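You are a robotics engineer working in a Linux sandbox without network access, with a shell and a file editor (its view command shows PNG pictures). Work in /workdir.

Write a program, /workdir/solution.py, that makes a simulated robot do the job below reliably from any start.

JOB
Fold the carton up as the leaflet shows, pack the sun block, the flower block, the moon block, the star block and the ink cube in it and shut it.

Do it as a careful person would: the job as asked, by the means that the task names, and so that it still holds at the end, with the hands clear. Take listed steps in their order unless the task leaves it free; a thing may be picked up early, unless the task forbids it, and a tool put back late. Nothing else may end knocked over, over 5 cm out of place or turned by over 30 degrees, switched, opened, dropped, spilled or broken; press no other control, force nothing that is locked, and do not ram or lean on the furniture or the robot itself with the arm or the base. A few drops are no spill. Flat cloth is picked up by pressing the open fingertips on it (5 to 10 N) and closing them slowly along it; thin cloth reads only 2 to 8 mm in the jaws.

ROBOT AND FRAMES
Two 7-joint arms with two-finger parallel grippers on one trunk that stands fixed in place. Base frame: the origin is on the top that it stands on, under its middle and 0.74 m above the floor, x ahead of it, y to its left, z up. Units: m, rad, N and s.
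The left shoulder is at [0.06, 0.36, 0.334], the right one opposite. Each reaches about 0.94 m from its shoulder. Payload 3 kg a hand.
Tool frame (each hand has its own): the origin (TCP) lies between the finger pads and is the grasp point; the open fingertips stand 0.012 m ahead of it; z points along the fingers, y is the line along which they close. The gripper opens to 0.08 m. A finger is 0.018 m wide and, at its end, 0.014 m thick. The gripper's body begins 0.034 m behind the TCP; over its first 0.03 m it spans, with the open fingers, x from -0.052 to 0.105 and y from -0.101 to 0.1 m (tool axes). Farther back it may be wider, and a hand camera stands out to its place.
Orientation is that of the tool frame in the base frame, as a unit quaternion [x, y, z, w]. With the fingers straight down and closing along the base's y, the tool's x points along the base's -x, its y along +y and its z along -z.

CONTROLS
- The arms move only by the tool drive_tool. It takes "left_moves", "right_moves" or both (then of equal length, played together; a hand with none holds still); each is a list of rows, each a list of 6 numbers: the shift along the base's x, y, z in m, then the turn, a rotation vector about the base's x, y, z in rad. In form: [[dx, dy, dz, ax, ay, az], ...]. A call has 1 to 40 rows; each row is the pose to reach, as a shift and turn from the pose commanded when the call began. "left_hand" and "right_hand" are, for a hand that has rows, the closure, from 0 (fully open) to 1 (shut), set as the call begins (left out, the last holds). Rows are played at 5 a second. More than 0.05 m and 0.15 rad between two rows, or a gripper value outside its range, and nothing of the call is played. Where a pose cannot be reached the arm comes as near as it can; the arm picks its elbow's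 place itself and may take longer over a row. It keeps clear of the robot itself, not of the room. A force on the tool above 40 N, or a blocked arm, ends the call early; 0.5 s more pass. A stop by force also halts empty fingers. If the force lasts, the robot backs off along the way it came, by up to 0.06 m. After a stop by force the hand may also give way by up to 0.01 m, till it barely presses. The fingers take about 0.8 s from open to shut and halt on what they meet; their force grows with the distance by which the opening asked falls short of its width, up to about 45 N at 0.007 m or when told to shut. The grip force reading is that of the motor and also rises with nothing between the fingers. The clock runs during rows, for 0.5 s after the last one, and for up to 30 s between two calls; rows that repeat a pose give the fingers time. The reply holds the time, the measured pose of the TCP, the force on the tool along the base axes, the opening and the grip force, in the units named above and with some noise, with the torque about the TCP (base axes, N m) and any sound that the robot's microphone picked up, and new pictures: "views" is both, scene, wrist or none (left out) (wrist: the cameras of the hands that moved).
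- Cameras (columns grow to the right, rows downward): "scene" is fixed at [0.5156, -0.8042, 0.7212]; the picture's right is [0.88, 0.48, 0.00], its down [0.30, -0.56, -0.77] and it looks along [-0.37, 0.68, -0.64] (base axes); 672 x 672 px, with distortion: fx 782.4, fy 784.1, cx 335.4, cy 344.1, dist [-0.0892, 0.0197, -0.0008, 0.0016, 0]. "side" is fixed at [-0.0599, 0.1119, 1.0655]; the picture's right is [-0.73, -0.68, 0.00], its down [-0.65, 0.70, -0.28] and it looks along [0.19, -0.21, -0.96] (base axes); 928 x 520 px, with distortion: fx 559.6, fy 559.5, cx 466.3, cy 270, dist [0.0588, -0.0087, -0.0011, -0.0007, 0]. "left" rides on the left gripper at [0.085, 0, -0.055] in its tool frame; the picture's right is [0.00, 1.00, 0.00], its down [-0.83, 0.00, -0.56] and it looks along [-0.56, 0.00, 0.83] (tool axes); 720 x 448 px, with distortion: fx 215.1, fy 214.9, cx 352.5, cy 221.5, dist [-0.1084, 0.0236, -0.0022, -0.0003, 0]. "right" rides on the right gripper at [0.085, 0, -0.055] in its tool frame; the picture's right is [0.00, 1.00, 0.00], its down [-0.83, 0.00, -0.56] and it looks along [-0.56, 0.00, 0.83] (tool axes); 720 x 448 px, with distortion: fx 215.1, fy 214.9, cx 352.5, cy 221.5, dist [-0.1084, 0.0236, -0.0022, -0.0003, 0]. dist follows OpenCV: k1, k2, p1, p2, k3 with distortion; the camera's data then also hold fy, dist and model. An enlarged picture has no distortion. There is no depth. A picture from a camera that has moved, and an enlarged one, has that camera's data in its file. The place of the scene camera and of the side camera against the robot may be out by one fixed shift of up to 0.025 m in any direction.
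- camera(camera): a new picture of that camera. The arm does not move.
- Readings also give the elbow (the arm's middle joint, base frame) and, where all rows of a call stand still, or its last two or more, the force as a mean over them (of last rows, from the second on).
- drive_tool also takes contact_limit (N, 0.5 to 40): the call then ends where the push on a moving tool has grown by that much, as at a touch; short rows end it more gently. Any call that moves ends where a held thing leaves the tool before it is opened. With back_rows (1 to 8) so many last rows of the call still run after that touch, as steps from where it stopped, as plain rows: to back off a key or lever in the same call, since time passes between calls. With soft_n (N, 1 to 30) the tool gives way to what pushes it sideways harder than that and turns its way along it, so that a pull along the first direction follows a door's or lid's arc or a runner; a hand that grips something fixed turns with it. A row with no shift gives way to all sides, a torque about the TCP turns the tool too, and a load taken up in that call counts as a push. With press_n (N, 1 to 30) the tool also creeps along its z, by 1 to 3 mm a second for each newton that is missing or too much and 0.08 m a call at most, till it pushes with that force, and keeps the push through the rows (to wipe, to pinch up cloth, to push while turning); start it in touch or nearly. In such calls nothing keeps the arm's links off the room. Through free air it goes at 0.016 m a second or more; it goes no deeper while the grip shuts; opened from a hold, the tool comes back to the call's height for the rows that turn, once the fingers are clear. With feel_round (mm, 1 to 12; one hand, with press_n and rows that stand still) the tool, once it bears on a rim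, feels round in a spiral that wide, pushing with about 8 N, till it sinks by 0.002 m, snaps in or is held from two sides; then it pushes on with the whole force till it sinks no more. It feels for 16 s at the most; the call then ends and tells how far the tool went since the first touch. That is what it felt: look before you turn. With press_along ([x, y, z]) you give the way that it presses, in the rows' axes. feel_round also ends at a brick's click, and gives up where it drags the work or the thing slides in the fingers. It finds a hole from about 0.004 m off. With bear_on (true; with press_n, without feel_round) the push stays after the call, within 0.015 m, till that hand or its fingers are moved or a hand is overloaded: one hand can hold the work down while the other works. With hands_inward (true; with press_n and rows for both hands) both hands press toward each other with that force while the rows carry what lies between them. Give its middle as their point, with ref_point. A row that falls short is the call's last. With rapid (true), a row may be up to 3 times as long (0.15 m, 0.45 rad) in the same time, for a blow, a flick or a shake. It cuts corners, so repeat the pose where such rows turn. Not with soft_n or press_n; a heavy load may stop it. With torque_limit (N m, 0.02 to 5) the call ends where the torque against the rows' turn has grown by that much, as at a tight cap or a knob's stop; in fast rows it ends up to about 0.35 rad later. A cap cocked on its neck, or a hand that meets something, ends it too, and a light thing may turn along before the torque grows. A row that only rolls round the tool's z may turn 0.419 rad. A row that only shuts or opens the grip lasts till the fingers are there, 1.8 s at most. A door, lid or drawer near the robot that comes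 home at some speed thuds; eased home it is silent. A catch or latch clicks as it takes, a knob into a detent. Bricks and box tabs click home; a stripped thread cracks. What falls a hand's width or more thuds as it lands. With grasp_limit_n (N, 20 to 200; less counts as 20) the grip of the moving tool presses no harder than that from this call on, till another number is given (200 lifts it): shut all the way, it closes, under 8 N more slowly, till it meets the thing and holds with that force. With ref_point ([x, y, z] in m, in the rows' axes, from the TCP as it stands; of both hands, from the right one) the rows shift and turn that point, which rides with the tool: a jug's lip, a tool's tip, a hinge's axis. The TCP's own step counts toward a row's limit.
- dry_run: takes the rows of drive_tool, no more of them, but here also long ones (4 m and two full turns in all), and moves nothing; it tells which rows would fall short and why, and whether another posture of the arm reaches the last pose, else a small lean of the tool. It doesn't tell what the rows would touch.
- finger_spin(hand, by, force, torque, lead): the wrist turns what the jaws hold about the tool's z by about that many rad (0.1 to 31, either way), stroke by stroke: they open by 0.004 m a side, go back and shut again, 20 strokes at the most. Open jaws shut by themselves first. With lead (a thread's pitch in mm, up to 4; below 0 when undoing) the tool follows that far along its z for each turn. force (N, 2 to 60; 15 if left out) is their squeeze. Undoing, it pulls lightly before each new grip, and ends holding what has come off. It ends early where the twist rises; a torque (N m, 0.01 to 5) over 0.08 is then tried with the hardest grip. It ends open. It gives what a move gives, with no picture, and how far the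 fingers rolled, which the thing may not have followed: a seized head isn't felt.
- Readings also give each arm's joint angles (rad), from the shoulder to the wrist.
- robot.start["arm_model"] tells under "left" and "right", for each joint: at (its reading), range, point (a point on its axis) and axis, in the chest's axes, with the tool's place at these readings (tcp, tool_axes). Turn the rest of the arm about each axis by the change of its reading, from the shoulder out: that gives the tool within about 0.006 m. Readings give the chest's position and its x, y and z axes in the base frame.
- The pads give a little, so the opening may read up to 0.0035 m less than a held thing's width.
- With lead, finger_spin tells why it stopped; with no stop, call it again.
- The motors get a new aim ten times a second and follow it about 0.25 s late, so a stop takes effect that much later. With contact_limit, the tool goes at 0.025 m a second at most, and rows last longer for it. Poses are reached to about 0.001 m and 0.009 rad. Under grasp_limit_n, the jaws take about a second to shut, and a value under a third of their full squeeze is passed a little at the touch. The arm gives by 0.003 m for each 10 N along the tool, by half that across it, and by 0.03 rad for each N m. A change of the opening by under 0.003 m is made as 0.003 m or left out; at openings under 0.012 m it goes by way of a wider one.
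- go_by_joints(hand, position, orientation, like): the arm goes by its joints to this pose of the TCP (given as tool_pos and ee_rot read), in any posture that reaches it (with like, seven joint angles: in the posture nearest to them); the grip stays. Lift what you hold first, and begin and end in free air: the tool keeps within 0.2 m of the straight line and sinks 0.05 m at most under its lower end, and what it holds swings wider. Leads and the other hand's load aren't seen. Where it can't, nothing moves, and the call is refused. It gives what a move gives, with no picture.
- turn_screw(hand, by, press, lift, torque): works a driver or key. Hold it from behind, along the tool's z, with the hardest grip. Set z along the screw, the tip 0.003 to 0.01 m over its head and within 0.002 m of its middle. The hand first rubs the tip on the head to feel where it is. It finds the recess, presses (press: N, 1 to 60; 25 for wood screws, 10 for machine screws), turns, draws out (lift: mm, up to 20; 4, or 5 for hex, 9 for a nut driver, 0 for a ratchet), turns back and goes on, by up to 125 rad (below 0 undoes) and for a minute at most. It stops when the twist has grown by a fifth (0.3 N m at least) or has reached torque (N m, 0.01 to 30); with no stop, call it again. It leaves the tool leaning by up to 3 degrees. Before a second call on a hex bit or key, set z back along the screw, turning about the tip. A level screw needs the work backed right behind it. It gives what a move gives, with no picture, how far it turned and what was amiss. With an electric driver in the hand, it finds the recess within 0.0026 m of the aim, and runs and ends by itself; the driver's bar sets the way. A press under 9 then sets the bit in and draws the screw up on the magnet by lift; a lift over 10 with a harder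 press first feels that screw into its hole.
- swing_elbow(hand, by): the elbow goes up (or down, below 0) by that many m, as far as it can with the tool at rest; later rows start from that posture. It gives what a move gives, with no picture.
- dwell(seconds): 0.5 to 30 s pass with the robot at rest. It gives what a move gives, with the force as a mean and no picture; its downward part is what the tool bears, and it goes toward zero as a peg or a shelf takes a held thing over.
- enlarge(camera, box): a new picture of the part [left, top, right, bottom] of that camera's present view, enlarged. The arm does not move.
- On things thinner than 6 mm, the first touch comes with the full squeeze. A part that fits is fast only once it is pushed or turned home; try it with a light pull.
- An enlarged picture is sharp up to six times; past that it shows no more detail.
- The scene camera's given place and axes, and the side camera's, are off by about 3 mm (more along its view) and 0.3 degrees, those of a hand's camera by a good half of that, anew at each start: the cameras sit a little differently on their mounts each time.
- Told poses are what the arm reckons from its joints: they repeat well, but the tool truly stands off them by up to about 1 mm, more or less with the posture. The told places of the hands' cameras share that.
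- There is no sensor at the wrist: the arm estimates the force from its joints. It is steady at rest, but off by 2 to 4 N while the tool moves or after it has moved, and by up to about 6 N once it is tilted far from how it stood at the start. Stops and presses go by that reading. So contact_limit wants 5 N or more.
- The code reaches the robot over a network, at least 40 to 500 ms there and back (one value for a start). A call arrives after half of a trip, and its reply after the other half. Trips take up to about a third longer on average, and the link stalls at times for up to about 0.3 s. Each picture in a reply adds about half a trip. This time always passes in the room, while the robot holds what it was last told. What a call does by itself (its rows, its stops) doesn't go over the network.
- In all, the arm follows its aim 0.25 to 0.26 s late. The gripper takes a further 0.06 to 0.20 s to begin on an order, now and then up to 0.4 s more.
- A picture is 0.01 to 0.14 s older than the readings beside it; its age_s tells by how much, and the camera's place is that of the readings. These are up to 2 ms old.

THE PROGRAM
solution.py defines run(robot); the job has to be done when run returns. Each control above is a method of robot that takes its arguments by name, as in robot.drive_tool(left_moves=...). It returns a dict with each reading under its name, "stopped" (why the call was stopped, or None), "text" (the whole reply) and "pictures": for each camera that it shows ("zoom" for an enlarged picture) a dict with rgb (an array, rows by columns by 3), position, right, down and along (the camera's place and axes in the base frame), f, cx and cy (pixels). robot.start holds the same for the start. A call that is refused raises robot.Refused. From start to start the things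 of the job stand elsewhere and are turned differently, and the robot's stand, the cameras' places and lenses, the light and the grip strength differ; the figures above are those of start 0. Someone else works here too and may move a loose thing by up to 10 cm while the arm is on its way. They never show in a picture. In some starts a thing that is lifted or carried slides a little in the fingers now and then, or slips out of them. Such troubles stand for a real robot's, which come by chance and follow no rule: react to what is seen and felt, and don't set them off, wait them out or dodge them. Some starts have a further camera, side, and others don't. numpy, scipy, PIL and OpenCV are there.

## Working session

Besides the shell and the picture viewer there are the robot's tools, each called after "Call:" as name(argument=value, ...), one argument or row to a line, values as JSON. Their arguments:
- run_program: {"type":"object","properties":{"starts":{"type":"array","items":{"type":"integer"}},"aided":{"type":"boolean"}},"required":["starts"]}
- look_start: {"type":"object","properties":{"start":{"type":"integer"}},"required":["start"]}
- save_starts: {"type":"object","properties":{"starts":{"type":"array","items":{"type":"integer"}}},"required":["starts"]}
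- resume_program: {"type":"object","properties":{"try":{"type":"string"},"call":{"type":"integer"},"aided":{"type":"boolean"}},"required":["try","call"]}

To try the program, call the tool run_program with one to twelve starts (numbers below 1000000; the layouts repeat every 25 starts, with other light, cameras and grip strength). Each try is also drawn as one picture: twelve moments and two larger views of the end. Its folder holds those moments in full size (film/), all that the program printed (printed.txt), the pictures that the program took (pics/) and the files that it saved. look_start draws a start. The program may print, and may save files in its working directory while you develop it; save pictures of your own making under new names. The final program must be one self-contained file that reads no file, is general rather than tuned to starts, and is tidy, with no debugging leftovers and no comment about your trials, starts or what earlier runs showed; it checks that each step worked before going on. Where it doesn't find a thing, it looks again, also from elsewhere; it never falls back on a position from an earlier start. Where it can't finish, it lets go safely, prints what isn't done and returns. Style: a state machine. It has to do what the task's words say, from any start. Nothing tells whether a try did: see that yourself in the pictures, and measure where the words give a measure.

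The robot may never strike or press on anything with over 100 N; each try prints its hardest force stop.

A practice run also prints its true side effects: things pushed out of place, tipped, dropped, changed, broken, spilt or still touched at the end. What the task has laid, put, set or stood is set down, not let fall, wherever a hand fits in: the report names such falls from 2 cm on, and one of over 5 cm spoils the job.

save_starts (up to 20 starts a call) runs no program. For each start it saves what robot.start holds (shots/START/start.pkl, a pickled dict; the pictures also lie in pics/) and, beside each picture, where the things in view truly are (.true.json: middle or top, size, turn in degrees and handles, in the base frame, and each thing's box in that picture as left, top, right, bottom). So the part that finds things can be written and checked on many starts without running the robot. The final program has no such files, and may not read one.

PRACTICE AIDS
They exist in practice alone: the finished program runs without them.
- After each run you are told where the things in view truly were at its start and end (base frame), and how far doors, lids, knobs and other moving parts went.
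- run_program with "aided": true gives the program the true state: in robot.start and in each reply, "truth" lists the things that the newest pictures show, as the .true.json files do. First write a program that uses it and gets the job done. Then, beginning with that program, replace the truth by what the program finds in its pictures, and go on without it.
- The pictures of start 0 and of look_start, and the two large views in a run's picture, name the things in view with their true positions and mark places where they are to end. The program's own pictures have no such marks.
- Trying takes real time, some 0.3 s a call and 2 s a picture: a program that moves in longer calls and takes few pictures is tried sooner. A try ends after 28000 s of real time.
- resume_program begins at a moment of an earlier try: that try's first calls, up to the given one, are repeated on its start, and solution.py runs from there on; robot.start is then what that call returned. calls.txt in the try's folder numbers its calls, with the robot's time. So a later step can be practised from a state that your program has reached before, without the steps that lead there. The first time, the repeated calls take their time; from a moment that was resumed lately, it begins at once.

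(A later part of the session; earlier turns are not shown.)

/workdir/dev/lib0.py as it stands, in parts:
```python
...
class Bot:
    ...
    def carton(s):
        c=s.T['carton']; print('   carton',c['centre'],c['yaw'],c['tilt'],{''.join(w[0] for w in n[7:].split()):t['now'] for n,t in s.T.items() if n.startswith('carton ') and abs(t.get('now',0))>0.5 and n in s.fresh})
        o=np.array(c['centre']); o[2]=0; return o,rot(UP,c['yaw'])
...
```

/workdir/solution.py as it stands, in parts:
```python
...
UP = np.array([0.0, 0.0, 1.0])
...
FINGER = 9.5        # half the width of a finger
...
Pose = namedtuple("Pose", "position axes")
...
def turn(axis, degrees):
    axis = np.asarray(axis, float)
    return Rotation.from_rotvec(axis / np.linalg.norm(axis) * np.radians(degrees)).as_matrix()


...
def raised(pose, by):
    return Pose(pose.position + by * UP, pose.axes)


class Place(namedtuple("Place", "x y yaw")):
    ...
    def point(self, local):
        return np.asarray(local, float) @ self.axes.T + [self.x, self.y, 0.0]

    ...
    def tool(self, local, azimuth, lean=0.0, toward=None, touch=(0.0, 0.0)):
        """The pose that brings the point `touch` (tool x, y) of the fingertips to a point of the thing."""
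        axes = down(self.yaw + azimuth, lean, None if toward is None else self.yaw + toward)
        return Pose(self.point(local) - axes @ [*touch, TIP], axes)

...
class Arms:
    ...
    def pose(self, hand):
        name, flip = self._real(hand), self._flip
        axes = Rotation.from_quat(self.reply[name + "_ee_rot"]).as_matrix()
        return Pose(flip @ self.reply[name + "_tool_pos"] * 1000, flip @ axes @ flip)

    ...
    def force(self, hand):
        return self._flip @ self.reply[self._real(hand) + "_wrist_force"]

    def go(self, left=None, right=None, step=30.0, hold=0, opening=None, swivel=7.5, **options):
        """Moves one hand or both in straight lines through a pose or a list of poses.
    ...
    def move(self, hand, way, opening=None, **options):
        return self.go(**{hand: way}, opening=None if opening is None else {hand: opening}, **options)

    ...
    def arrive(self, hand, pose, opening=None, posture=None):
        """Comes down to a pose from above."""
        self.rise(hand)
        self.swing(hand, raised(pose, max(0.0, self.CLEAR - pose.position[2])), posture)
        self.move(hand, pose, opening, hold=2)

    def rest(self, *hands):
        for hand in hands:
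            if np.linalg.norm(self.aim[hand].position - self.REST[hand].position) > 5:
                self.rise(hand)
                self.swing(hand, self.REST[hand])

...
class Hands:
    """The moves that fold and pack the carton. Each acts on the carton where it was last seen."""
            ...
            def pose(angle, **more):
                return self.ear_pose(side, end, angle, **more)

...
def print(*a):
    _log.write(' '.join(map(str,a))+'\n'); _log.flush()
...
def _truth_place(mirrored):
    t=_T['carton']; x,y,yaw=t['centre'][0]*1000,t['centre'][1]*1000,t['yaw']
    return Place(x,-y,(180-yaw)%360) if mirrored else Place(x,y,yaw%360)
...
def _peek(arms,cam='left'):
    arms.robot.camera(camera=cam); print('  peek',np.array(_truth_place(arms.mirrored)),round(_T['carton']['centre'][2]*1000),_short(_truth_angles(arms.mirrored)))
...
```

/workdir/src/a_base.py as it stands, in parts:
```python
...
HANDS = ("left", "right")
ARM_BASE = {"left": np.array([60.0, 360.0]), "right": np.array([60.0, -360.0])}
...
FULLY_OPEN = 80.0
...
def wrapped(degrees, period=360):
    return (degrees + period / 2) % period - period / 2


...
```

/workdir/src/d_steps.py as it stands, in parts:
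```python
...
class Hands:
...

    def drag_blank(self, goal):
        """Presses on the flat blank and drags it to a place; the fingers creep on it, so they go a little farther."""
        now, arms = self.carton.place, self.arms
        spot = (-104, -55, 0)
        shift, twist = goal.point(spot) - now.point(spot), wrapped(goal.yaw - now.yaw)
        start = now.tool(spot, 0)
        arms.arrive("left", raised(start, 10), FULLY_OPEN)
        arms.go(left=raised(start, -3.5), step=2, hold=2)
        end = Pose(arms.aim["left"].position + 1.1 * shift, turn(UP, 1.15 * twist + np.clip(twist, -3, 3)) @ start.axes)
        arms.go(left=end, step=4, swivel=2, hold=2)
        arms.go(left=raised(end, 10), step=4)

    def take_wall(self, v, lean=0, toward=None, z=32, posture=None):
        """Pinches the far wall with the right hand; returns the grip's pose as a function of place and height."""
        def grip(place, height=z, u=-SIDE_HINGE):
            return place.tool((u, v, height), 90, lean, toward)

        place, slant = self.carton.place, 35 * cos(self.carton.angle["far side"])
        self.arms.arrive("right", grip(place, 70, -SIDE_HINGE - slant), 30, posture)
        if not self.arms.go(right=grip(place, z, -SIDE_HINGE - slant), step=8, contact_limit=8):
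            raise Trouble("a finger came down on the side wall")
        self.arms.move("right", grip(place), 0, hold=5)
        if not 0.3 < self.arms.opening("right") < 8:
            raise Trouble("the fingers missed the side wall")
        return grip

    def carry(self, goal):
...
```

```bash
cd /workdir && sed -n '/=== live/,$p' $(ls -d runs/*|tail -1)/log.txt | grep  "TRIAL\|STOP\|moved\|Error\|REFU" | cut -c1-130
```

```text
TRIAL (-104, -10) 6.5 60 0 4 (0, -60) -10 {}
#37 drive l=342,-57,15 F=-1,1,-0 op=60 STOP stopped in row 2 (left hand): the force on the tool passed its limit at 40 N (the read
  moved [ 1. -1.] 0.0
TRIAL (-104, -10) 6.5 60 0 4 (0, 60) 10 {}
  moved [ 1.6 46. ] 6.0
TRIAL (-40, 0) 6.5 70 0 4 (0, -60) -10 {}
#47 drive l=290,-55,15 F=-0,-1,-2 op=70 STOP stopped in row 5 (left hand): the force on the tool passed its limit at 40 N (the rea
  moved [ 0.2 -7.7] -1.0
TRIAL (-40, 0) 6.5 70 0 4 (0, 60) 10 {}
  moved [ 4. 32.] 0.0
TRIAL (-104, -55) 6.5 60 0 4 (0, -60) -10 {}
  moved [ -3.3 -40.7] -6.0
TRIAL (-104, -55) 6.5 60 0 4 (0, 60) 10 {}
  moved [ 3.3 45.7] 6.0
TRIAL (-10, -20) 6.5 80 90 4 (0, -60) -10 {}
#67 drive l=258,-6,15 F=1,1,-1 op=80 STOP stopped in row 2 (left hand): the force on the tool passed its limit at 40 N (the readin
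  moved [0. 0.] 0.0
TRIAL (-10, -20) 6.5 80 90 4 (0, 60) 10 {}
#72 drive l=258,-2,15 F=-2,-1,-0 op=80 STOP stopped in row 4 (left hand): the force on the tool passed its limit at 40 N (the read
    arms.go(left=raised(arms.aim['left'],15),step=4); _peek(arms); new=_truth_place(False); print('  moved',(new.point((*spot,0))-
```

```bash
cd /workdir && tail -5 runs/073*/log.txt | cut -c1-200; cat > dev/p1.py <<'E'
def _drag(self,goal):
    arms=self.arms
    def trial(spot,depth,op,az,step,shift,twist,lean=0,toward=0,**kw):
        now=_truth_place(False); start=now.tool((*spot,0),az,lean,toward,(-FINGER*(1 if toward==0 else -1) if lean else 0,0)); s=f'TRIAL {spot} d{depth} op{op} az{az} step{step} {shift} {twist} lean {lean} {toward} {kw}'
        if lean: start=now.tool((*spot,0),az,lean,toward,(FINGER*(1 if toward==0 else -1),0))
        arms.move('left',raised(start,10),op,hold=3)
        arms.go(left=raised(start,3-depth),step=2,hold=2); a=arms.aim['left']; s+=f' F={arms.force("left")}'
        try: s+=str(arms.go(left=Pose(a.position+np.array([*shift,0]),turn(UP,twist)@a.axes),step=step,swivel=2,hold=2,**kw))
        except Trouble as e: s+=' STOPPED'
        arms.aim['left']=arms.pose('left') if kw else arms.aim['left']
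        arms.go(left=raised(arms.aim['left'],15),step=4); _peek(arms); new=_truth_place(False); print(s,'moved',(new.point((*spot,0))-now.point((*spot,0)))[:2],new.yaw-now.yaw)
    arms.arrive('left',raised(self.carton.place.tool((-104,-55,0),0),10),80)
    S=(-104,-10)
    for depth,step,lean,toward,kw in ((2.5,4,0,0,{}),(6.5,1.5,0,0,{}),(6.5,4,10,0,{}),(6.5,4,10,180,{}),(2,4,0,0,dict(press_n=6)),(3.5,2,0,0,{}),(6.5,4,0,0,dict(contact_limit=15)),(2.5,8,0,0,{})):
        for k in (1,-1,1,-1):
            trial(S,depth,80,0,step,(0,-40*k),-6*k,lean,toward,**kw)
    raise SystemExit
Hands.drag_blank=_drag
E
./mk 071_start120 32; cat dev/p1.py >> solution.py
```

```text
    ~~~~~~~^^^^^^^^^^^^^^^^^^^^^^^^^^^^^^^^^^^^^^^^^
  File "solution.py", line 172, in go
    raise Trouble("a pose was out of reach")
<run_path>.Trouble: a pose was out of reach

ok ('/workdir/runs/071_start120/tape.pkl',32)
```

Call:
resume_program(
  try="071_start120",
  call=32,
  aided=true,
)

```text
start 120: the program ran to its end; ended at 326 s after 162 calls; force stops 6, the hardest at 40 N; side effects: order tray was pushed out of place; picture: runs/074_start120/film.png
truly, at the start (base frame, m): carton middle [0.244, -0.093, 0.002], turned -165.0 degrees; sun block middle [0.041, 0.163, 0.014], turned -95.0 degrees; carton inside top [0.245, -0.095, 0.003], turned -165.0 degrees; flower block middle [0.102, 0.158, 0.014], turned -95.0 degrees; moon block middle [0.223, 0.149, 0.014], turned -95.0 degrees; star block middle [0.284, 0.144, 0.014], turned -95.0 degrees; ink cube middle [0.162, 0.153, 0.014], turned -95.0 degrees; box folding leaflet middle [0.515, -0.046, 0.133], turned -88.0 degrees; yellow t-shirt middle [0.481, 0.35, 0.036], its own corners (two of the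 hem, then the upper outer ends) [[0.402, 0.345, 0.005], [0.474, 0.353, 0.005], [0.53, 0.251, 0.005], [0.426, 0.426, 0.005]], the middle of its top edge [0.565, 0.327, 0.009], 20% lying open; blue basket middle [0.478, 0.34, 0.04], turned -90.0 degrees; carton left side middle [0.347, -0.066, 0.002], turned to -0.0 degrees (shut 90.0, open 0.0); carton left front ear middle [0.322, 0.028, 0.002], turned to -0.0 degrees (shut 90.0, open 0.0); carton left back ear middle [0.371, -0.159, 0.002], turned to 0.0 degrees (shut 90.0, open 0.0); carton left lid wing middle [0.386, -0.253, 0.002], turned to 0.0 degrees (shut 90.0, open 0.0); carton front wall middle [0.219, 0.0, 0.002], turned to -0.0 degrees (shut 90.0, open 0.0); carton back wall middle [0.269, -0.186, 0.002], turned to -0.0 degrees (shut 90.0, open 0.0)
truly, at the end (base frame, m): carton middle [0.266, 0.01, 0.002], turned -161.0 degrees; carton inside top [0.266, 0.009, 0.003], turned -161.0 degrees; flower block middle [0.119, 0.222, 0.014], turned -84.0 degrees; moon block middle [0.24, 0.234, 0.014], turned -85.0 degrees; star block middle [0.301, 0.239, 0.014], turned -85.0 degrees; ink cube middle [0.18, 0.228, 0.014], turned -85.0 degrees; carton left side middle [0.366, 0.045, 0.002], turned to -0.0 degrees (shut 90.0, open 0.0); carton left front ear middle [0.334, 0.137, 0.002], turned to 0.0 degrees (shut 90.0, open 0.0); carton left back ear middle [0.397, -0.046, 0.002], turned to 1.0 degrees (shut 90.0, open 0.0); carton front wall middle [0.234, 0.102, 0.002], turned to 0.0 degrees (shut 90.0, open 0.0); carton wall top middle [0.225, 0.128, 0.002], turned to 0.0 degrees (shut 90.0, open 0.0); carton back wall middle [0.297, -0.081, 0.002], turned to -0.0 degrees (shut 90.0, open 0.0); carton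 inner wall middle [0.217, 0.154, 0.002], turned to 0.0 degrees (shut 90.0, open 0.0); carton right side middle [0.165, -0.024, 0.002], turned to 0.0 degrees (shut 90.0, open 0.0); box folding leaflet middle [0.544, -0.047, 0.133], turned -89.0 degrees; carton left lid wing middle [0.417, -0.139, 0.002], turned to 0.1 degrees (shut 90.0, open 0.0)
truly, parts that move: carton left side turns from 90 (shut) to 0 (open) degrees: -0 at the start, -0 to -0 on the way, -0 at the end; carton left front ear turns from 90 (shut) to 0 (open) degrees: -0 at the start, -0 to 1.3 on the way, 0 at the end; carton left back ear turns from 90 (shut) to 0 (open) degrees: 0 at the start, 0 to 1.3 on the way, 1 at the end; carton left lid wing turns from 90 (shut) to 0 (open) degrees: 0 at the start, 0 to 0.1 on the way, 0.1 at the end; carton front wall turns from 90 (shut) to 0 (open) degrees: -0 at the start, -0 to 0.2 on the way, 0 at the end; carton back wall turns from 90 (shut) to 0 (open) degrees: -0 at the start, -0 to -0 on the way, -0 at the end; carton lid turns from 90 (shut) to 0 (open) degrees: 0 at the start, 0 to 0 on the way, -0 at the end; carton right back ear turns from 90 (shut) to 0 (open) degrees: 0 at the start, 0 to 0 on the way, 0 at the end
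```

```bash
cd /workdir && sed -n '/=== live/,$p' $(ls -d runs/*|tail -1)/log.txt | grep  "TRIAL\|Error\|REFU\|Trouble" | cut -c1-170
```

```text
TRIAL (-104, -10) d2.5 op80 az0 step4 (0, -40) -6 lean 0 0 {} F=[-0.7  2.6  2.8]True moved [ -0.2 -20.2] -3.0
TRIAL (-104, -10) d2.5 op80 az0 step4 (0, 40) 6 lean 0 0 {} F=[-1.  -0.1  1.5]True moved [ 2.6 22.9] 4.0
TRIAL (-104, -10) d2.5 op80 az0 step4 (0, -40) -6 lean 0 0 {} F=[-0.5  3.1  4.3]True moved [ -1.1 -21.1] -3.0
TRIAL (-104, -10) d2.5 op80 az0 step4 (0, 40) 6 lean 0 0 {} F=[-0.9  1.9  4.5]True moved [ 3.1 23.1] 3.0
TRIAL (-104, -10) d6.5 op80 az0 step1.5 (0, -40) -6 lean 0 0 {} F=[-4.6  0.7 11.9] STOPPED moved [ 1. -2.] 0.0
TRIAL (-104, -10) d6.5 op80 az0 step1.5 (0, 40) 6 lean 0 0 {} F=[-3.1  3.5 12.6]True moved [-0.7 36.3] 5.0
TRIAL (-104, -10) d6.5 op80 az0 step1.5 (0, -40) -6 lean 0 0 {} F=[-3.8  4.4 12.3] STOPPED moved [  1.3 -18. ] -3.0
TRIAL (-104, -10) d6.5 op80 az0 step1.5 (0, 40) 6 lean 0 0 {} F=[-5.2  3.  12.8]True moved [-1.3 35. ] 3.0
TRIAL (-104, -10) d6.5 op80 az0 step4 (0, -40) -6 lean 10 0 {} F=[-2.5  3.1 12.8] STOPPED moved [  1.  -29.6] -4.0
TRIAL (-104, -10) d6.5 op80 az0 step4 (0, 40) 6 lean 10 0 {} F=[-1.2  2.1 13.8]True moved [-0.  33.6] 4.0
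TRIAL (-104, -10) d6.5 op80 az0 step4 (0, -40) -6 lean 10 0 {} F=[-0.9  4.3 12.3]True moved [ -0.3 -35.3] -5.0
TRIAL (-104, -10) d6.5 op80 az0 step4 (0, 40) 6 lean 10 0 {} F=[-2.3  3.3 12.7]True moved [ 1.3 35.3] 5.0
TRIAL (-104, -10) d6.5 op80 az0 step4 (0, -40) -6 lean 10 180 {} F=[-5.5  2.2 13.7]True moved [  0.7 -37.3] -5.0
TRIAL (-104, -10) d6.5 op80 az0 step4 (0, 40) 6 lean 10 180 {} F=[-4.1  4.6 11.5]True moved [ 1.1 34.7] 4.0
TRIAL (-104, -10) d6.5 op80 az0 step4 (0, -40) -6 lean 10 180 {} F=[-3.5  2.8 12.2] STOPPED moved [ 0.8 -6.7] -1.0
TRIAL (-104, -10) d6.5 op80 az0 step4 (0, 40) 6 lean 10 180 {} F=[-4.8  2.7 13.7]True moved [-0.6 34.3] 2.0
TRIAL (-104, -10) d2 op80 az0 step4 (0, -40) -6 lean 0 0 {'press_n': 6} F=[-2.2  0.   2.4]True moved [ -0.7 -25. ] -3.0
TRIAL (-104, -10) d2 op80 az0 step4 (0, 40) 6 lean 0 0 {'press_n': 6} F=[-3.4  2.7  3.1]True moved [ 2.5 24.3] 2.0
TRIAL (-104, -10) d2 op80 az0 step4 (0, -40) -6 lean 0 0 {'press_n': 6} F=[-4.4  4.7 10.7]True moved [  0.2 -24. ] -3.0
TRIAL (-104, -10) d2 op80 az0 step4 (0, 40) 6 lean 0 0 {'press_n': 6} F=[-2.8  1.8  7.8]True moved [-0.2 30. ] 3.0
TRIAL (-104, -10) d3.5 op80 az0 step2 (0, -40) -6 lean 0 0 {} F=[-2.8  1.8 13.1]True moved [ -0.1 -32.7] -4.0
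TRIAL (-104, -10) d3.5 op80 az0 step2 (0, 40) 6 lean 0 0 {} F=[-3.7  3.3 12.3]True moved [ 1.1 33.7] 4.0
TRIAL (-104, -10) d3.5 op80 az0 step2 (0, -40) -6 lean 0 0 {} F=[-1.5  4.5 11.1] STOPPED moved [ -0.8 -23. ] -3.0
TRIAL (-104, -10) d3.5 op80 az0 step2 (0, 40) 6 lean 0 0 {} F=[1.1 1.7 7.7]True moved [ 1.8 26. ] 3.0
TRIAL (-104, -10) d6.5 op80 az0 step4 (0, -40) -6 lean 0 0 {'contact_limit': 15} F=[-4.   4.7 15. ]False moved [ 0.8 -8.7] -1.0
TRIAL (-104, -10) d6.5 op80 az0 step4 (0, 40) 6 lean 0 0 {'contact_limit': 15} F=[-1.6  3.2 16.4]False moved [ 0.2 15.7] 1.0
TRIAL (-104, -10) d6.5 op80 az0 step4 (0, -40) -6 lean 0 0 {'contact_limit': 15} F=[-4.4  6.  15.8]False moved [ 1.8 -5.7] -1.0
TRIAL (-104, -10) d6.5 op80 az0 step4 (0, 40) 6 lean 0 0 {'contact_limit': 15} F=[-4.6  2.4 15.9]False moved [-0.8 12.7] 1.0
TRIAL (-104, -10) d2.5 op80 az0 step8 (0, -40) -6 lean 0 0 {} F=[-1.5  0.6  5.6] STOPPED moved [  1.2 -18. ] -3.0
TRIAL (-104, -10) d2.5 op80 az0 step8 (0, 40) 6 lean 0 0 {} F=[-1.4  3.   4.3]True moved [ 0.5 19.3] 2.0
TRIAL (-104, -10) d2.5 op80 az0 step8 (0, -40) -6 lean 0 0 {} F=[-3.1 -1.7  3.7]True moved [  1.1 -22. ] -3.0
TRIAL (-104, -10) d2.5 op80 az0 step8 (0, 40) 6 lean 0 0 {} F=[-0.9  0.5  3.8]True moved [ 1.9 22. ] 3.0
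```

```bash
cd /workdir && cat > dev/p1.py <<'E'
def _drag(self,goal):
    arms=self.arms
    def trial(hand,spot,depth,op,az,step,shift,twist,**kw):
        now=_truth_place(False); start=now.tool((*spot,0),az); s=f'TRIAL {hand} {spot} d{depth} op{op} az{az} step{step} {shift} {twist} {kw}'
        arms.move(hand,raised(start,10),op,hold=3)
        arms.move(hand,raised(start,3-depth),step=2,hold=2); a=arms.aim[hand]; s+=f' F={arms.force(hand)}'
        try: s+=str(arms.move(hand,Pose(a.position+np.array([*shift,0]),turn(UP,twist)@a.axes),step=step,swivel=2,hold=0,**kw)); s+=f' F={arms.force(hand)}'
        except Trouble as e: s+=' STOPPED'
        arms.move(hand,raised(arms.aim[hand],15),step=4); _peek(arms,hand); new=_truth_place(False); print(s,'moved',(new.point((*spot,0))-now.point((*spot,0)))[:2],new.yaw-now.yaw)
    S=(-80,-10)
    arms.rest('left'); arms.arrive('right',raised(self.carton.place.tool((*S,0),0),10),80)
    for k in (1,-1,1,-1,1,-1): trial('right',S,6.5,80,0,4,(0,-40*k),0)
    for k in (1,-1,1,-1): trial('right',S,6.5,80,0,4,(-30*k,0),0)
    arms.rest('right'); arms.arrive('left',raised(self.carton.place.tool((*S,0),0),10),80)
    for k in (1,-1,1,-1): trial('left',S,6.5,0,0,4,(0,-40*k),0)
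    for k in (1,-1,1,-1): trial('left',S,6.5,80,0,4,(-30*k,0),0)
    for k in (1,-1,1,-1): trial('left',S,6.5,80,-80,4,(0,-40*k),0)
    for k in (1,-1,1,-1): trial('left',S,6.5,80,-80,4,(-30*k,0),0)
    raise SystemExit
Hands.drag_blank=_drag
E
./mk 071_start120 32; cat dev/p1.py >> solution.py
```

```text
ok ('/workdir/runs/071_start120/tape.pkl',32)
```

Call:
resume_program(
  try="071_start120",
  call=32,
  aided=true,
)

```text
start 120: the program ran to its end; ended at 270 s after 137 calls; force stops 10, the hardest at 40 N; side effects: order tray was pushed out of place; picture: runs/075_start120/film.png
truly, at the start (base frame, m): carton middle [0.244, -0.093, 0.002], turned -165.0 degrees; sun block middle [0.041, 0.163, 0.014], turned -95.0 degrees; carton inside top [0.245, -0.095, 0.003], turned -165.0 degrees; flower block middle [0.102, 0.158, 0.014], turned -95.0 degrees; moon block middle [0.223, 0.149, 0.014], turned -95.0 degrees; star block middle [0.284, 0.144, 0.014], turned -95.0 degrees; ink cube middle [0.162, 0.153, 0.014], turned -95.0 degrees; box folding leaflet middle [0.515, -0.046, 0.133], turned -88.0 degrees; yellow t-shirt middle [0.481, 0.35, 0.036], its own corners (two of the hem, then the upper outer ends) [[0.402, 0.345, 0.005], [0.474, 0.353, 0.005], [0.53, 0.251, 0.005], [0.426, 0.426, 0.005]], the middle of its top edge [0.565, 0.327, 0.009], 20% lying open; blue basket middle [0.478, 0.34, 0.04], turned -90.0 degrees; carton left side middle [0.347, -0.066, 0.002], turned to -0.0 degrees (shut 90.0, open 0.0); carton left front ear middle [0.322, 0.028, 0.002], turned to -0.0 degrees (shut 90.0, open 0.0); carton left back ear middle [0.371, -0.159, 0.002], turned to 0.0 degrees (shut 90.0, open 0.0); carton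 left lid wing middle [0.386, -0.253, 0.002], turned to 0.0 degrees (shut 90.0, open 0.0); carton front wall middle [0.219, 0.0, 0.002], turned to -0.0 degrees (shut 90.0, open 0.0); carton back wall middle [0.269, -0.186, 0.002], turned to -0.0 degrees (shut 90.0, open 0.0)
truly, at the end (base frame, m): carton middle [0.179, -0.152, 0.002], turned -160.0 degrees; carton inside top [0.179, -0.153, 0.003], turned -160.0 degrees; flower block middle [0.12, 0.212, 0.014], turned -90.0 degrees; moon block middle [0.242, 0.212, 0.014], turned -90.0 degrees; star block middle [0.303, 0.212, 0.014], turned -90.0 degrees; ink cube middle [0.181, 0.212, 0.014], turned -90.0 degrees; carton left side middle [0.279, -0.116, 0.002], turned to -0.0 degrees (shut 90.0, open 0.0); carton left front ear middle [0.246, -0.024, 0.002], turned to 0.3 degrees (shut 90.0, open 0.0); carton left back ear middle [0.311, -0.206, 0.002], turned to 0.9 degrees (shut 90.0, open 0.0); carton front wall middle [0.146, -0.061, 0.002], turned to 0.0 degrees (shut 90.0, open 0.0); carton back wall middle [0.211, -0.242, 0.002], turned to -0.0 degrees (shut 90.0, open 0.0); carton wall top middle [0.137, -0.035, 0.002], turned to -0.0 degrees (shut 90.0, open 0.0); carton inner wall middle [0.127, -0.009, 0.002], turned to -0.0 degrees (shut 90.0, open 0.0); carton right side middle [0.079, -0.188, 0.002], turned to 0.2 degrees (shut 90.0, open 0.0); carton left lid wing middle [0.333, -0.298, 0.002], turned to 0.1 degrees (shut 90.0, open 0.0); carton right front ear middle [0.046, -0.096, 0.002], turned to 0.0 degrees (shut 90.0, open 0.0)
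truly, parts that move: carton left side turns from 90 (shut) to 0 (open) degrees: -0 at the start, -0.1 to 0.2 on the way, -0 at the end; carton left front ear turns from 90 (shut) to 0 (open) degrees: -0 at the start, -0 to 0.3 on the way, 0.3 at the end; carton left back ear turns from 90 (shut) to 0 (open) degrees: 0 at the start, 0 to 0.9 on the way, 0.9 at the end; carton left lid wing turns from 90 (shut) to 0 (open) degrees: 0 at the start, 0 to 0.1 on the way, 0.1 at the end; carton front wall turns from 90 (shut) to 0 (open) degrees: -0 at the start, -0 to 0.3 on the way, 0 at the end; carton back wall turns from 90 (shut) to 0 (open) degrees: -0 at the start, -0 to 0.1 on the way, -0 at the end; carton lid turns from 90 (shut) to 0 (open) degrees: 0 at the start, 0 to 0 on the way, 0 at the end; carton right back ear turns from 90 (shut) to 0 (open) degrees: 0 at the start, 0 to 0 on the way, 0 at the end
```

```bash
cd /workdir && sed -n '/=== live/,$p' $(ls -d runs/*|tail -1)/log.txt | grep  "TRIAL\|Error\|REFU\|Trouble" | cut -c1-170
```

```text
TRIAL right (-80, -10) d6.5 op80 az0 step4 (0, -40) 0 {} F=[-4.2 -5.3 18.7]True F=[ 0.4  6.3 15. ] moved [  0.5 -30.3] -1.0
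TRIAL right (-80, -10) d6.5 op80 az0 step4 (0, 40) 0 {} F=[-3.9 -5.7 19.9] STOPPED moved [0. 1.] 0.0
TRIAL right (-80, -10) d6.5 op80 az0 step4 (0, -40) 0 {} F=[-3.1 -3.8 15.4]True F=[-1.3  6.9 15.1] moved [  0. -27.] 0.0
TRIAL right (-80, -10) d6.5 op80 az0 step4 (0, 40) 0 {} F=[-4.1 -5.  15.9] STOPPED moved [1. 3.] 0.0
TRIAL right (-80, -10) d6.5 op80 az0 step4 (0, -40) 0 {} F=[-2.6 -4.5 18.9]True F=[-1.4  4.6 15.7] moved [  1.5 -30.3] -1.0
TRIAL right (-80, -10) d6.5 op80 az0 step4 (0, 40) 0 {} F=[-4.  -4.1 18. ] STOPPED moved [0. 0.] 0.0
TRIAL right (-80, -10) d6.5 op80 az0 step4 (-30, 0) 0 {} F=[-4.6 -4.7 19.5]True F=[ 4.6 -1.9 17.3] moved [-26.5   1.3] 1.0
TRIAL right (-80, -10) d6.5 op80 az0 step4 (30, 0) 0 {} F=[-3.5 -3.9 19.6] STOPPED moved [-1. -1.] 0.0
TRIAL right (-80, -10) d6.5 op80 az0 step4 (-30, 0) 0 {} F=[-4.8 -5.2 20.9]True F=[ 6.9 -1.7 15.9] moved [-25.   0.] 0.0
TRIAL right (-80, -10) d6.5 op80 az0 step4 (30, 0) 0 {} F=[-3.  -4.8 20.2] STOPPED moved [ 5. -1.] 0.0
TRIAL left (-80, -10) d6.5 op0 az0 step4 (0, -40) 0 {} F=[-1.5  5.4 11.3]True F=[-2.1  7.3 13.1] moved [  0. -31.] 0.0
TRIAL left (-80, -10) d6.5 op0 az0 step4 (0, 40) 0 {} F=[-2.7  4.1 11.2]True F=[-1.5 -6.1  9.8] moved [ 1.5 30.3] 1.0
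TRIAL left (-80, -10) d6.5 op0 az0 step4 (0, -40) 0 {} F=[-2.2  4.5 12.1] STOPPED moved [  1.5 -32.3] -1.0
TRIAL left (-80, -10) d6.5 op0 az0 step4 (0, 40) 0 {} F=[-1.6  2.7 12.5]True F=[-1.4 -4.3 10.2] moved [ 0.5 27.3] 1.0
TRIAL left (-80, -10) d6.5 op80 az0 step4 (-30, 0) 0 {} F=[-3.8  3.5 12.9]True F=[ 4.1  0.7 12.4] moved [-25.1  -1.4] 2.0
TRIAL left (-80, -10) d6.5 op80 az0 step4 (30, 0) 0 {} F=[-1.   5.5 14.5]True F=[-5.8 -0.3 12.4] moved [25.6  1.7] -1.0
TRIAL left (-80, -10) d6.5 op80 az0 step4 (-30, 0) 0 {} F=[-2.6  4.4 12.9]True F=[ 5.   2.7 10.2] moved [-23.6  -2.7] 1.0
TRIAL left (-80, -10) d6.5 op80 az0 step4 (30, 0) 0 {} F=[-3.3  6.4 15.1] STOPPED moved [11.  0.] 0.0
TRIAL left (-80, -10) d6.5 op80 az-80 step4 (0, -40) 0 {} F=[-1.   4.6 12.1] STOPPED moved [ 0. -2.] 0.0
TRIAL left (-80, -10) d6.5 op80 az-80 step4 (0, 40) 0 {} F=[-2.1  1.5 11.4]True F=[-0.1 -7.   8.3] moved [-1. 33.] 0.0
TRIAL left (-80, -10) d6.5 op80 az-80 step4 (0, -40) 0 {} F=[-3.3  4.6 11.1] STOPPED moved [  2. -24.] 0.0
TRIAL left (-80, -10) d6.5 op80 az-80 step4 (0, 40) 0 {} F=[-1.6  5.3 12.1]True F=[ 0.2 -5.4  9.3] moved [-0.6 35.3] 1.0
TRIAL left (-80, -10) d6.5 op80 az-80 step4 (-30, 0) 0 {} F=[-4.8  5.5 13. ]True F=[ 5.   0.1 12.3] moved [-21.6   0.3] 1.0
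TRIAL left (-80, -10) d6.5 op80 az-80 step4 (30, 0) 0 {} F=[-1.3  3.7 12.9]True F=[-6.5 -0.2 11.8] moved [26. -2.] 0.0
TRIAL left (-80, -10) d6.5 op80 az-80 step4 (-30, 0) 0 {} F=[-3.1  3.7 13.3]True F=[ 4.   0.9 10.7] moved [-21.6   0.3] 1.0
TRIAL left (-80, -10) d6.5 op80 az-80 step4 (30, 0) 0 {} F=[-2.7  4.7 10.7] STOPPED moved [ 2. -1.] 0.0
```

```bash
cd /workdir && python3 - <<'E'
s=open('src/d_steps.py').read()
a=s.index('    def drag_blank'); b=s.index('    def take_wall')
s=s[:a]+'''    def drag_blank(self, goal):
        """Presses on the flat blank and drags it toward a place.

        Fingers that push away from their arm's base dig in, so a hand only draws the blank toward its base or around it.
        They also creep on the card, so they go a little farther than the blank is to go.
        """
        def reach(hand, point):
            return np.linalg.norm(point[:2] - ARM_BASE[hand])

        now, arms = self.carton.place, self.arms
        spots = [(u, -55, 0) for u in (-30, -60, -104)]
        spot = next((spot for spot in spots if reach("right", now.point(spot)) > 270 and now.point(spot)[0] > 170), spots[-1])
        start, end = now.point(spot), goal.point(spot)
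        hand = min(HANDS if reach("right", start) > 310 else ["left"], key=lambda hand: reach(hand, end) - reach(hand, start))
        end[:2] = ARM_BASE[hand] + (end[:2] - ARM_BASE[hand]) * min(1, (reach(hand, start) + 3) / reach(hand, end))
        shift, twist = end - start, wrapped(goal.yaw - now.yaw)

        touch = now.tool(spot, 0)
        arms.rest(*set(HANDS) - {hand})
        arms.arrive(hand, raised(touch, 10), FULLY_OPEN)
        arms.move(hand, raised(touch, -3), step=2, hold=2)
        arms.move(hand, Pose(arms.aim[hand].position + shift * (1.1 + 3 / max(10, np.linalg.norm(shift))),
                             turn(UP, 1.2 * twist + np.clip(twist, -3, 3)) @ touch.axes), step=4, swivel=2, hold=2, contact_limit=24)
        arms.move(hand, raised(arms.aim[hand], 10), step=4)

'''+s[b:]
open('src/d_steps.py','w').write(s)
E
./mk; ./fk 5 20 7 1 24 2>&1 | grep "drag\|end\|Error" | cut -c1-200
```

```text
ok None
end 5 341 calls 604 s
end 20 341 calls 602 s
end 7 340 calls 618 s
end 1 319 calls 581 s
end 24 319 calls 580 s
```

Call:
run_program(
  starts=[105,120,101,124],
  aided=true,
)

```text
start 105: the program ran to its end; ended at 203 s after 108 calls; force stops 3, the hardest at 40 N; side effects: order tray was pushed out of place; picture: runs/076_start105/film.png
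truly, at the start (base frame, m): carton middle [0.183, -0.108, 0.002], turned -146.0 degrees; sun block middle [0.022, 0.133, 0.014], turned -85.0 degrees; carton inside top [0.184, -0.109, 0.003], turned -146.0 degrees; flower block middle [0.082, 0.138, 0.014], turned -85.0 degrees; moon block middle [0.204, 0.15, 0.014], turned -85.0 degrees; star block middle [0.265, 0.156, 0.014], turned -85.0 degrees; ink cube middle [0.143, 0.144, 0.014], turned -85.0 degrees; box folding leaflet middle [0.51, -0.051, 0.133], turned -89.0 degrees; yellow t-shirt middle [0.481, 0.349, 0.036], its own corners (two of the hem, then the upper outer ends) [[0.402, 0.345, 0.005], [0.474, 0.353, 0.005], [0.53, 0.251, 0.005], [0.426, 0.426, 0.005]], the middle of its top edge [0.565, 0.326, 0.009], 20% lying open; blue basket middle [0.478, 0.34, 0.04], turned -90.0 degrees; carton left back ear middle [0.324, -0.128, 0.002], turned to 0.0 degrees (shut 90.0, open 0.0); carton left lid wing middle [0.369, -0.212, 0.002], turned to 0.0 degrees (shut 90.0, open 0.0); carton left side middle [0.271, -0.048, 0.002], turned to -0.0 degrees (shut 90.0, open 0.0)
truly, at the end (base frame, m): carton middle [0.221, -0.124, 0.002], turned -161.0 degrees; sun block middle [0.058, 0.211, 0.014], turned -90.0 degrees; carton inside top [0.222, -0.126, 0.003], turned -161.0 degrees; flower block middle [0.119, 0.211, 0.014], turned -90.0 degrees; moon block middle [0.241, 0.211, 0.014], turned -90.0 degrees; star block middle [0.302, 0.211, 0.014], turned -90.0 degrees; ink cube middle [0.18, 0.211, 0.014], turned -90.0 degrees; carton front wall middle [0.19, -0.033, 0.002], turned to -0.0 degrees (shut 90.0, open 0.0); carton wall top middle [0.181, -0.007, 0.002], turned to 0.4 degrees (shut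 90.0, open 0.0); carton left front ear middle [0.29, 0.002, 0.002], turned to 0.1 degrees (shut 90.0, open 0.0); carton left side middle [0.322, -0.09, 0.002], turned to 0.1 degrees (shut 90.0, open 0.0); carton inner wall middle [0.172, 0.019, 0.002], turned to -0.0 degrees (shut 90.0, open 0.0); carton right front ear middle [0.089, -0.066, 0.002], turned to 0.1 degrees (shut 90.0, open 0.0); carton right side middle [0.121, -0.159, 0.002], turned to 0.1 degrees (shut 90.0, open 0.0); carton back wall middle [0.253, -0.215, 0.002], turned to -0.0 degrees (shut 90.0, open 0.0); carton left back ear middle [0.353, -0.18, 0.002], turned to 0.1 degrees (shut 90.0, open 0.0)
truly, parts that move: carton left back ear turns from 90 (shut) to 0 (open) degrees: 0 at the start, 0 to 0.1 on the way, 0.1 at the end; carton left lid wing turns from 90 (shut) to 0 (open) degrees: 0 at the start, 0 to 0 on the way, 0 at the end; carton left side turns from 90 (shut) to 0 (open) degrees: -0 at the start, -0 to 0.1 on the way, 0.1 at the end; carton lid flap turns from 90 (shut) to 0 (open) degrees: 0 at the start, 0 to 0 on the way, -0 at the end; carton left front ear turns from 90 (shut) to 0 (open) degrees: -0 at the start, -0 to 0.1 on the way, 0.1 at the end; carton front wall turns from 90 (shut) to 0 (open) degrees: -0 at the start, -0 to -0 on the way, -0 at the end; carton wall top turns from 90 (shut) to 0 (open) degrees: -0 at the start, -0 to 0.4 on the way, 0.4 at the end; carton right lid wing turns from 90 (shut) to 0 (open) degrees: 0 at the start, 0 to 0 on the way, 0 at the end

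start 120: the program ran to its end; ended at 948 s after 426 calls; force stops 0; side effects: none; picture: runs/076_start120/film.png
truly, at the start (base frame, m): carton middle [0.244, -0.093, 0.002], turned -165.0 degrees; sun block middle [0.041, 0.163, 0.014], turned -95.0 degrees; carton inside top [0.245, -0.095, 0.003], turned -165.0 degrees; flower block middle [0.102, 0.158, 0.014], turned -95.0 degrees; moon block middle [0.223, 0.149, 0.014], turned -95.0 degrees; star block middle [0.284, 0.144, 0.014], turned -95.0 degrees; ink cube middle [0.162, 0.153, 0.014], turned -95.0 degrees; box folding leaflet middle [0.515, -0.046, 0.133], turned -88.0 degrees; yellow t-shirt middle [0.481, 0.35, 0.036], its own corners (two of the hem, then the upper outer ends) [[0.402, 0.345, 0.005], [0.474, 0.353, 0.005], [0.53, 0.251, 0.005], [0.426, 0.426, 0.005]], the middle of its top edge [0.565, 0.327, 0.009], 20% lying open; blue basket middle [0.478, 0.34, 0.04], turned -90.0 degrees; carton left side middle [0.347, -0.066, 0.002], turned to -0.0 degrees (shut 90.0, open 0.0); carton left front ear middle [0.322, 0.028, 0.002], turned to -0.0 degrees (shut 90.0, open 0.0); carton left back ear middle [0.371, -0.159, 0.002], turned to 0.0 degrees (shut 90.0, open 0.0); carton left lid wing middle [0.386, -0.253, 0.002], turned to 0.0 degrees (shut 90.0, open 0.0); carton front wall middle [0.219, 0.0, 0.002], turned to -0.0 degrees (shut 90.0, open 0.0); carton back wall middle [0.269, -0.186, 0.002], turned to -0.0 degrees (shut 90.0, open 0.0)
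truly, at the end (base frame, m): carton middle [0.196, -0.069, 0.002], turned -166.0 degrees; carton inside top [0.197, -0.071, 0.003], turned -166.0 degrees; flower block middle [0.163, -0.047, 0.013], turned -76.0 degrees; ink cube middle [0.226, -0.07, 0.013], turned -76.0 degrees; yellow t-shirt middle [0.481, 0.35, 0.036], its own corners (two of the hem, then the upper outer ends) [[0.402, 0.345, 0.005], [0.474, 0.353, 0.005], [0.53, 0.251, 0.005], [0.426, 0.426, 0.005]], the middle of its top edge [0.565, 0.327, 0.009], 20% lying open; blue basket middle [0.478, 0.34, 0.04], turned -90.0 degrees; fabric ink pad middle [0.506, -0.572, 0.015], turned -84.0 degrees; folded yellow t-shirt middle [0.163, -0.585, 0.031], turned -89.0 degrees; folded yellow t-shirt middle [0.173, -0.581, 0.01], turned -91.0 degrees; fabric stamp middle [0.51, -0.65, 0.035], turned -90.0 degrees; green tray middle [0.508, -0.61, 0.008], turned -87.0 degrees; order tray middle [0.162, 0.153, 0.005], turned -5.0 degrees; box folding leaflet middle [0.52, -0.045, 0.133], turned -88.0 degrees; carton left front ear middle [0.231, 0.01, 0.026], turned to 89.6 degrees (shut 90.0, open 0.0)
truly, parts that move: carton left side turns from 90 (shut) to 0 (open) degrees: -0 at the start, -0 to 136.3 on the way, 89.6 at the end; carton left front ear turns from 90 (shut) to 0 (open) degrees: -0 at the start, -2.3 to 146.6 on the way, 89.6 at the end; carton left back ear turns from 90 (shut) to 0 (open) degrees: 0 at the start, -2.9 to 142 on the way, 89.4 at the end; carton left lid wing turns from 90 (shut) to 0 (open) degrees: 0 at the start, 0 to 157.1 on the way, 93.5 at the end; carton front wall turns from 90 (shut) to 0 (open) degrees: -0 at the start, -0.1 to 90.5 on the way, 89.4 at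 the end; carton back wall turns from 90 (shut) to 0 (open) degrees: -0 at the start, -0.8 to 90.5 on the way, 87.3 at the end; carton lid flap turns from 90 (shut) to 0 (open) degrees: 0 at the start, 0 to 115.1 on the way, 88.5 at the end; carton wall top turns from 90 (shut) to 0 (open) degrees: -0 at the start, -0.2 to 96.8 on the way, 85.7 at the end

start 101: the program ran to its end; ended at 213 s after 103 calls; force stops 0; side effects: order tray was pushed out of place; picture: runs/076_start101/film.png
truly, at the start (base frame, m): carton middle [0.144, 0.151, 0.002], turned -4.0 degrees; sun block middle [0.251, -0.142, 0.014], turned 88.0 degrees; carton inside top [0.144, 0.153, 0.003], turned -4.0 degrees; flower block middle [0.19, -0.14, 0.014], turned 88.0 degrees; moon block middle [0.068, -0.134, 0.014], turned 88.0 degrees; star block middle [0.007, -0.132, 0.014], turned 88.0 degrees; ink cube middle [0.129, -0.137, 0.014], turned 88.0 degrees; desk fan vanes middle [0.65, -0.733, 0.325], turned to 0.0 degrees (shut 0.0, open 180.0); desk fan speed dial middle [0.65, -0.705, 0.107], turned to 0.0 degrees (shut 0.0, open 120.0); carton right front ear middle [0.243, 0.047, 0.002], turned to -0.0 degrees (shut 90.0, open 0.0); desk fan middle [0.65, -0.775, 0.26], turned 180.0 degrees; carton right side middle [0.25, 0.144, 0.002], turned to -0.0 degrees (shut 90.0, open 0.0)
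truly, at the end (base frame, m): carton middle [0.217, 0.121, 0.002], turned -1.0 degrees; sun block middle [0.302, -0.213, 0.014], turned 90.0 degrees; carton inside top [0.217, 0.123, 0.003], turned -1.0 degrees; flower block middle [0.241, -0.212, 0.014], turned 90.0 degrees; moon block middle [0.119, -0.212, 0.014], turned 90.0 degrees; star block middle [0.058, -0.212, 0.014], turned 90.0 degrees; ink cube middle [0.18, -0.212, 0.014], turned 90.0 degrees; carton right side middle [0.322, 0.119, 0.007], turned to 12.5 degrees (shut 90.0, open 0.0); carton right back ear middle [0.324, 0.215, 0.007], turned to 0.1 degrees (shut 90.0, open 0.0); carton back wall middle [0.218, 0.217, 0.002], turned to 0.0 degrees (shut 90.0, open 0.0); carton right front ear middle [0.321, 0.022, 0.007], turned to 0.0 degrees (shut 90.0, open 0.0); carton front wall middle [0.215, 0.025, 0.002], turned to 0.0 degrees (shut 90.0, open 0.0); carton right lid wing middle [0.315, 0.31, 0.002], turned to 0.0 degrees (shut 90.0, open 0.0); carton wall top middle [0.215, -0.003, 0.002], turned to 0.4 degrees (shut 90.0, open 0.0); carton lid middle [0.22, 0.308, 0.002], turned to -0.0 degrees (shut 90.0, open 0.0); carton left side middle [0.11, 0.123, 0.002], turned to -0.3 degrees (shut 90.0, open 0.0)
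truly, parts that move: desk fan vanes turns from 0 (shut) to 180 (open) degrees: 0 at the start, 0 to 0 on the way, 0 at the end; desk fan speed dial turns from 0 (shut) to 120 (open) degrees: 0 at the start, 0 to 0 on the way, 0 at the end; carton right front ear turns from 90 (shut) to 0 (open) degrees: -0 at the start, -0 to -0 on the way, 0 at the end; carton right side turns from 90 (shut) to 0 (open) degrees: -0 at the start, -0 to 67.4 on the way, 12.5 at the end; carton inner wall turns from 90 (shut) to 0 (open) degrees: 0 at the start, 0 to 0 on the way, -0 at the end; carton wall top turns from 90 (shut) to 0 (open) degrees: -0 at the start, -0 to 0.5 on the way, 0.4 at the end; carton front wall turns from 90 (shut) to 0 (open) degrees: -0 at the start, -0 to -0 on the way, 0 at the end; carton right lid wing turns from 90 (shut) to 0 (open) degrees: 0 at the start, 0 to 0 on the way, 0 at the end

start 124: the program ran to its end; ended at 180 s after 73 calls; force stops 0; side effects: order tray was pushed out of place; picture: runs/076_start124/film.png
truly, at the start (base frame, m): carton middle [0.169, 0.13, 0.002], turned 15.0 degrees; sun block middle [0.24, -0.138, 0.014], turned 96.0 degrees; carton inside top [0.169, 0.132, 0.003], turned 15.0 degrees; flower block middle [0.179, -0.144, 0.014], turned 96.0 degrees; moon block middle [0.058, -0.155, 0.014], turned 96.0 degrees; star block middle [-0.003, -0.161, 0.014], turned 96.0 degrees; ink cube middle [0.119, -0.15, 0.014], turned 96.0 degrees; desk fan vanes middle [0.65, -0.733, 0.325], turned to 0.0 degrees (shut 0.0, open 180.0); desk fan speed dial middle [0.65, -0.705, 0.107], turned to 0.0 degrees (shut 0.0, open 120.0); desk fan middle [0.65, -0.775, 0.26], turned 180.0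 degrees; carton right front ear middle [0.297, 0.064, 0.002], turned to -0.0 degrees (shut 90.0, open 0.0); carton right side middle [0.272, 0.158, 0.002], turned to 0.0 degrees (shut 90.0, open 0.0); right low cupboard door middle [0.702, -0.624, -0.1], turned to 0.0 degrees (shut 0.0, open 108.0)
truly, at the end (base frame, m): carton middle [0.212, 0.123, 0.002], turned -1.0 degrees; sun block middle [0.302, -0.211, 0.014], turned 90.0 degrees; carton inside top [0.212, 0.125, 0.003], turned -1.0 degrees; flower block middle [0.241, -0.211, 0.014], turned 90.0 degrees; moon block middle [0.119, -0.211, 0.014], turned 90.0 degrees; star block middle [0.058, -0.211, 0.014], turned 90.0 degrees; ink cube middle [0.18, -0.211, 0.014], turned 90.0 degrees; carton right side middle [0.317, 0.12, 0.007], turned to 13.3 degrees (shut 90.0, open 0.0); carton right back ear middle [0.319, 0.216, 0.007], turned to 0.1 degrees (shut 90.0, open 0.0); carton back wall middle [0.214, 0.219, 0.002], turned to 0.0 degrees (shut 90.0, open 0.0); carton right front ear middle [0.315, 0.023, 0.007], turned to 0.0 degrees (shut 90.0, open 0.0); carton front wall middle [0.209, 0.027, 0.002], turned to 0.0 degrees (shut 90.0, open 0.0); carton right lid wing middle [0.312, 0.311, 0.002], turned to 0.0 degrees (shut 90.0, open 0.0); carton wall top middle [0.209, -0.001, 0.002], turned to 0.4 degrees (shut 90.0, open 0.0); carton lid middle [0.216, 0.31, 0.002], turned to -0.0 degrees (shut 90.0, open 0.0); carton left side middle [0.106, 0.125, 0.003], turned to 2.4 degrees (shut 90.0, open 0.0)
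truly, parts that move: desk fan vanes turns from 0 (shut) to 180 (open) degrees: 0 at the start, 0 to 0 on the way, 0 at the end; desk fan speed dial turns from 0 (shut) to 120 (open) degrees: 0 at the start, 0 to 0 on the way, 0 at the end; carton right front ear turns from 90 (shut) to 0 (open) degrees: -0 at the start, -0 to -0 on the way, 0 at the end; carton right side turns from 90 (shut) to 0 (open) degrees: 0 at the start, 0 to 72.9 on the way, 13.3 at the end; right low cupboard door turns from 0 (shut) to 108 (open) degrees: 0 at the start, 0 to 0 on the way, 0 at the end; carton inner wall turns from 90 (shut) to 0 (open) degrees: 0 at the start, 0 to 0 on the way, -0 at the end; carton wall top turns from 90 (shut) to 0 (open) degrees: -0 at the start, -0 to 0.4 on the way, 0.4 at the end; carton front wall turns from 90 (shut) to 0 (open) degrees: -0 at the start, -0 to 0.1 on the way, 0 at the end
```

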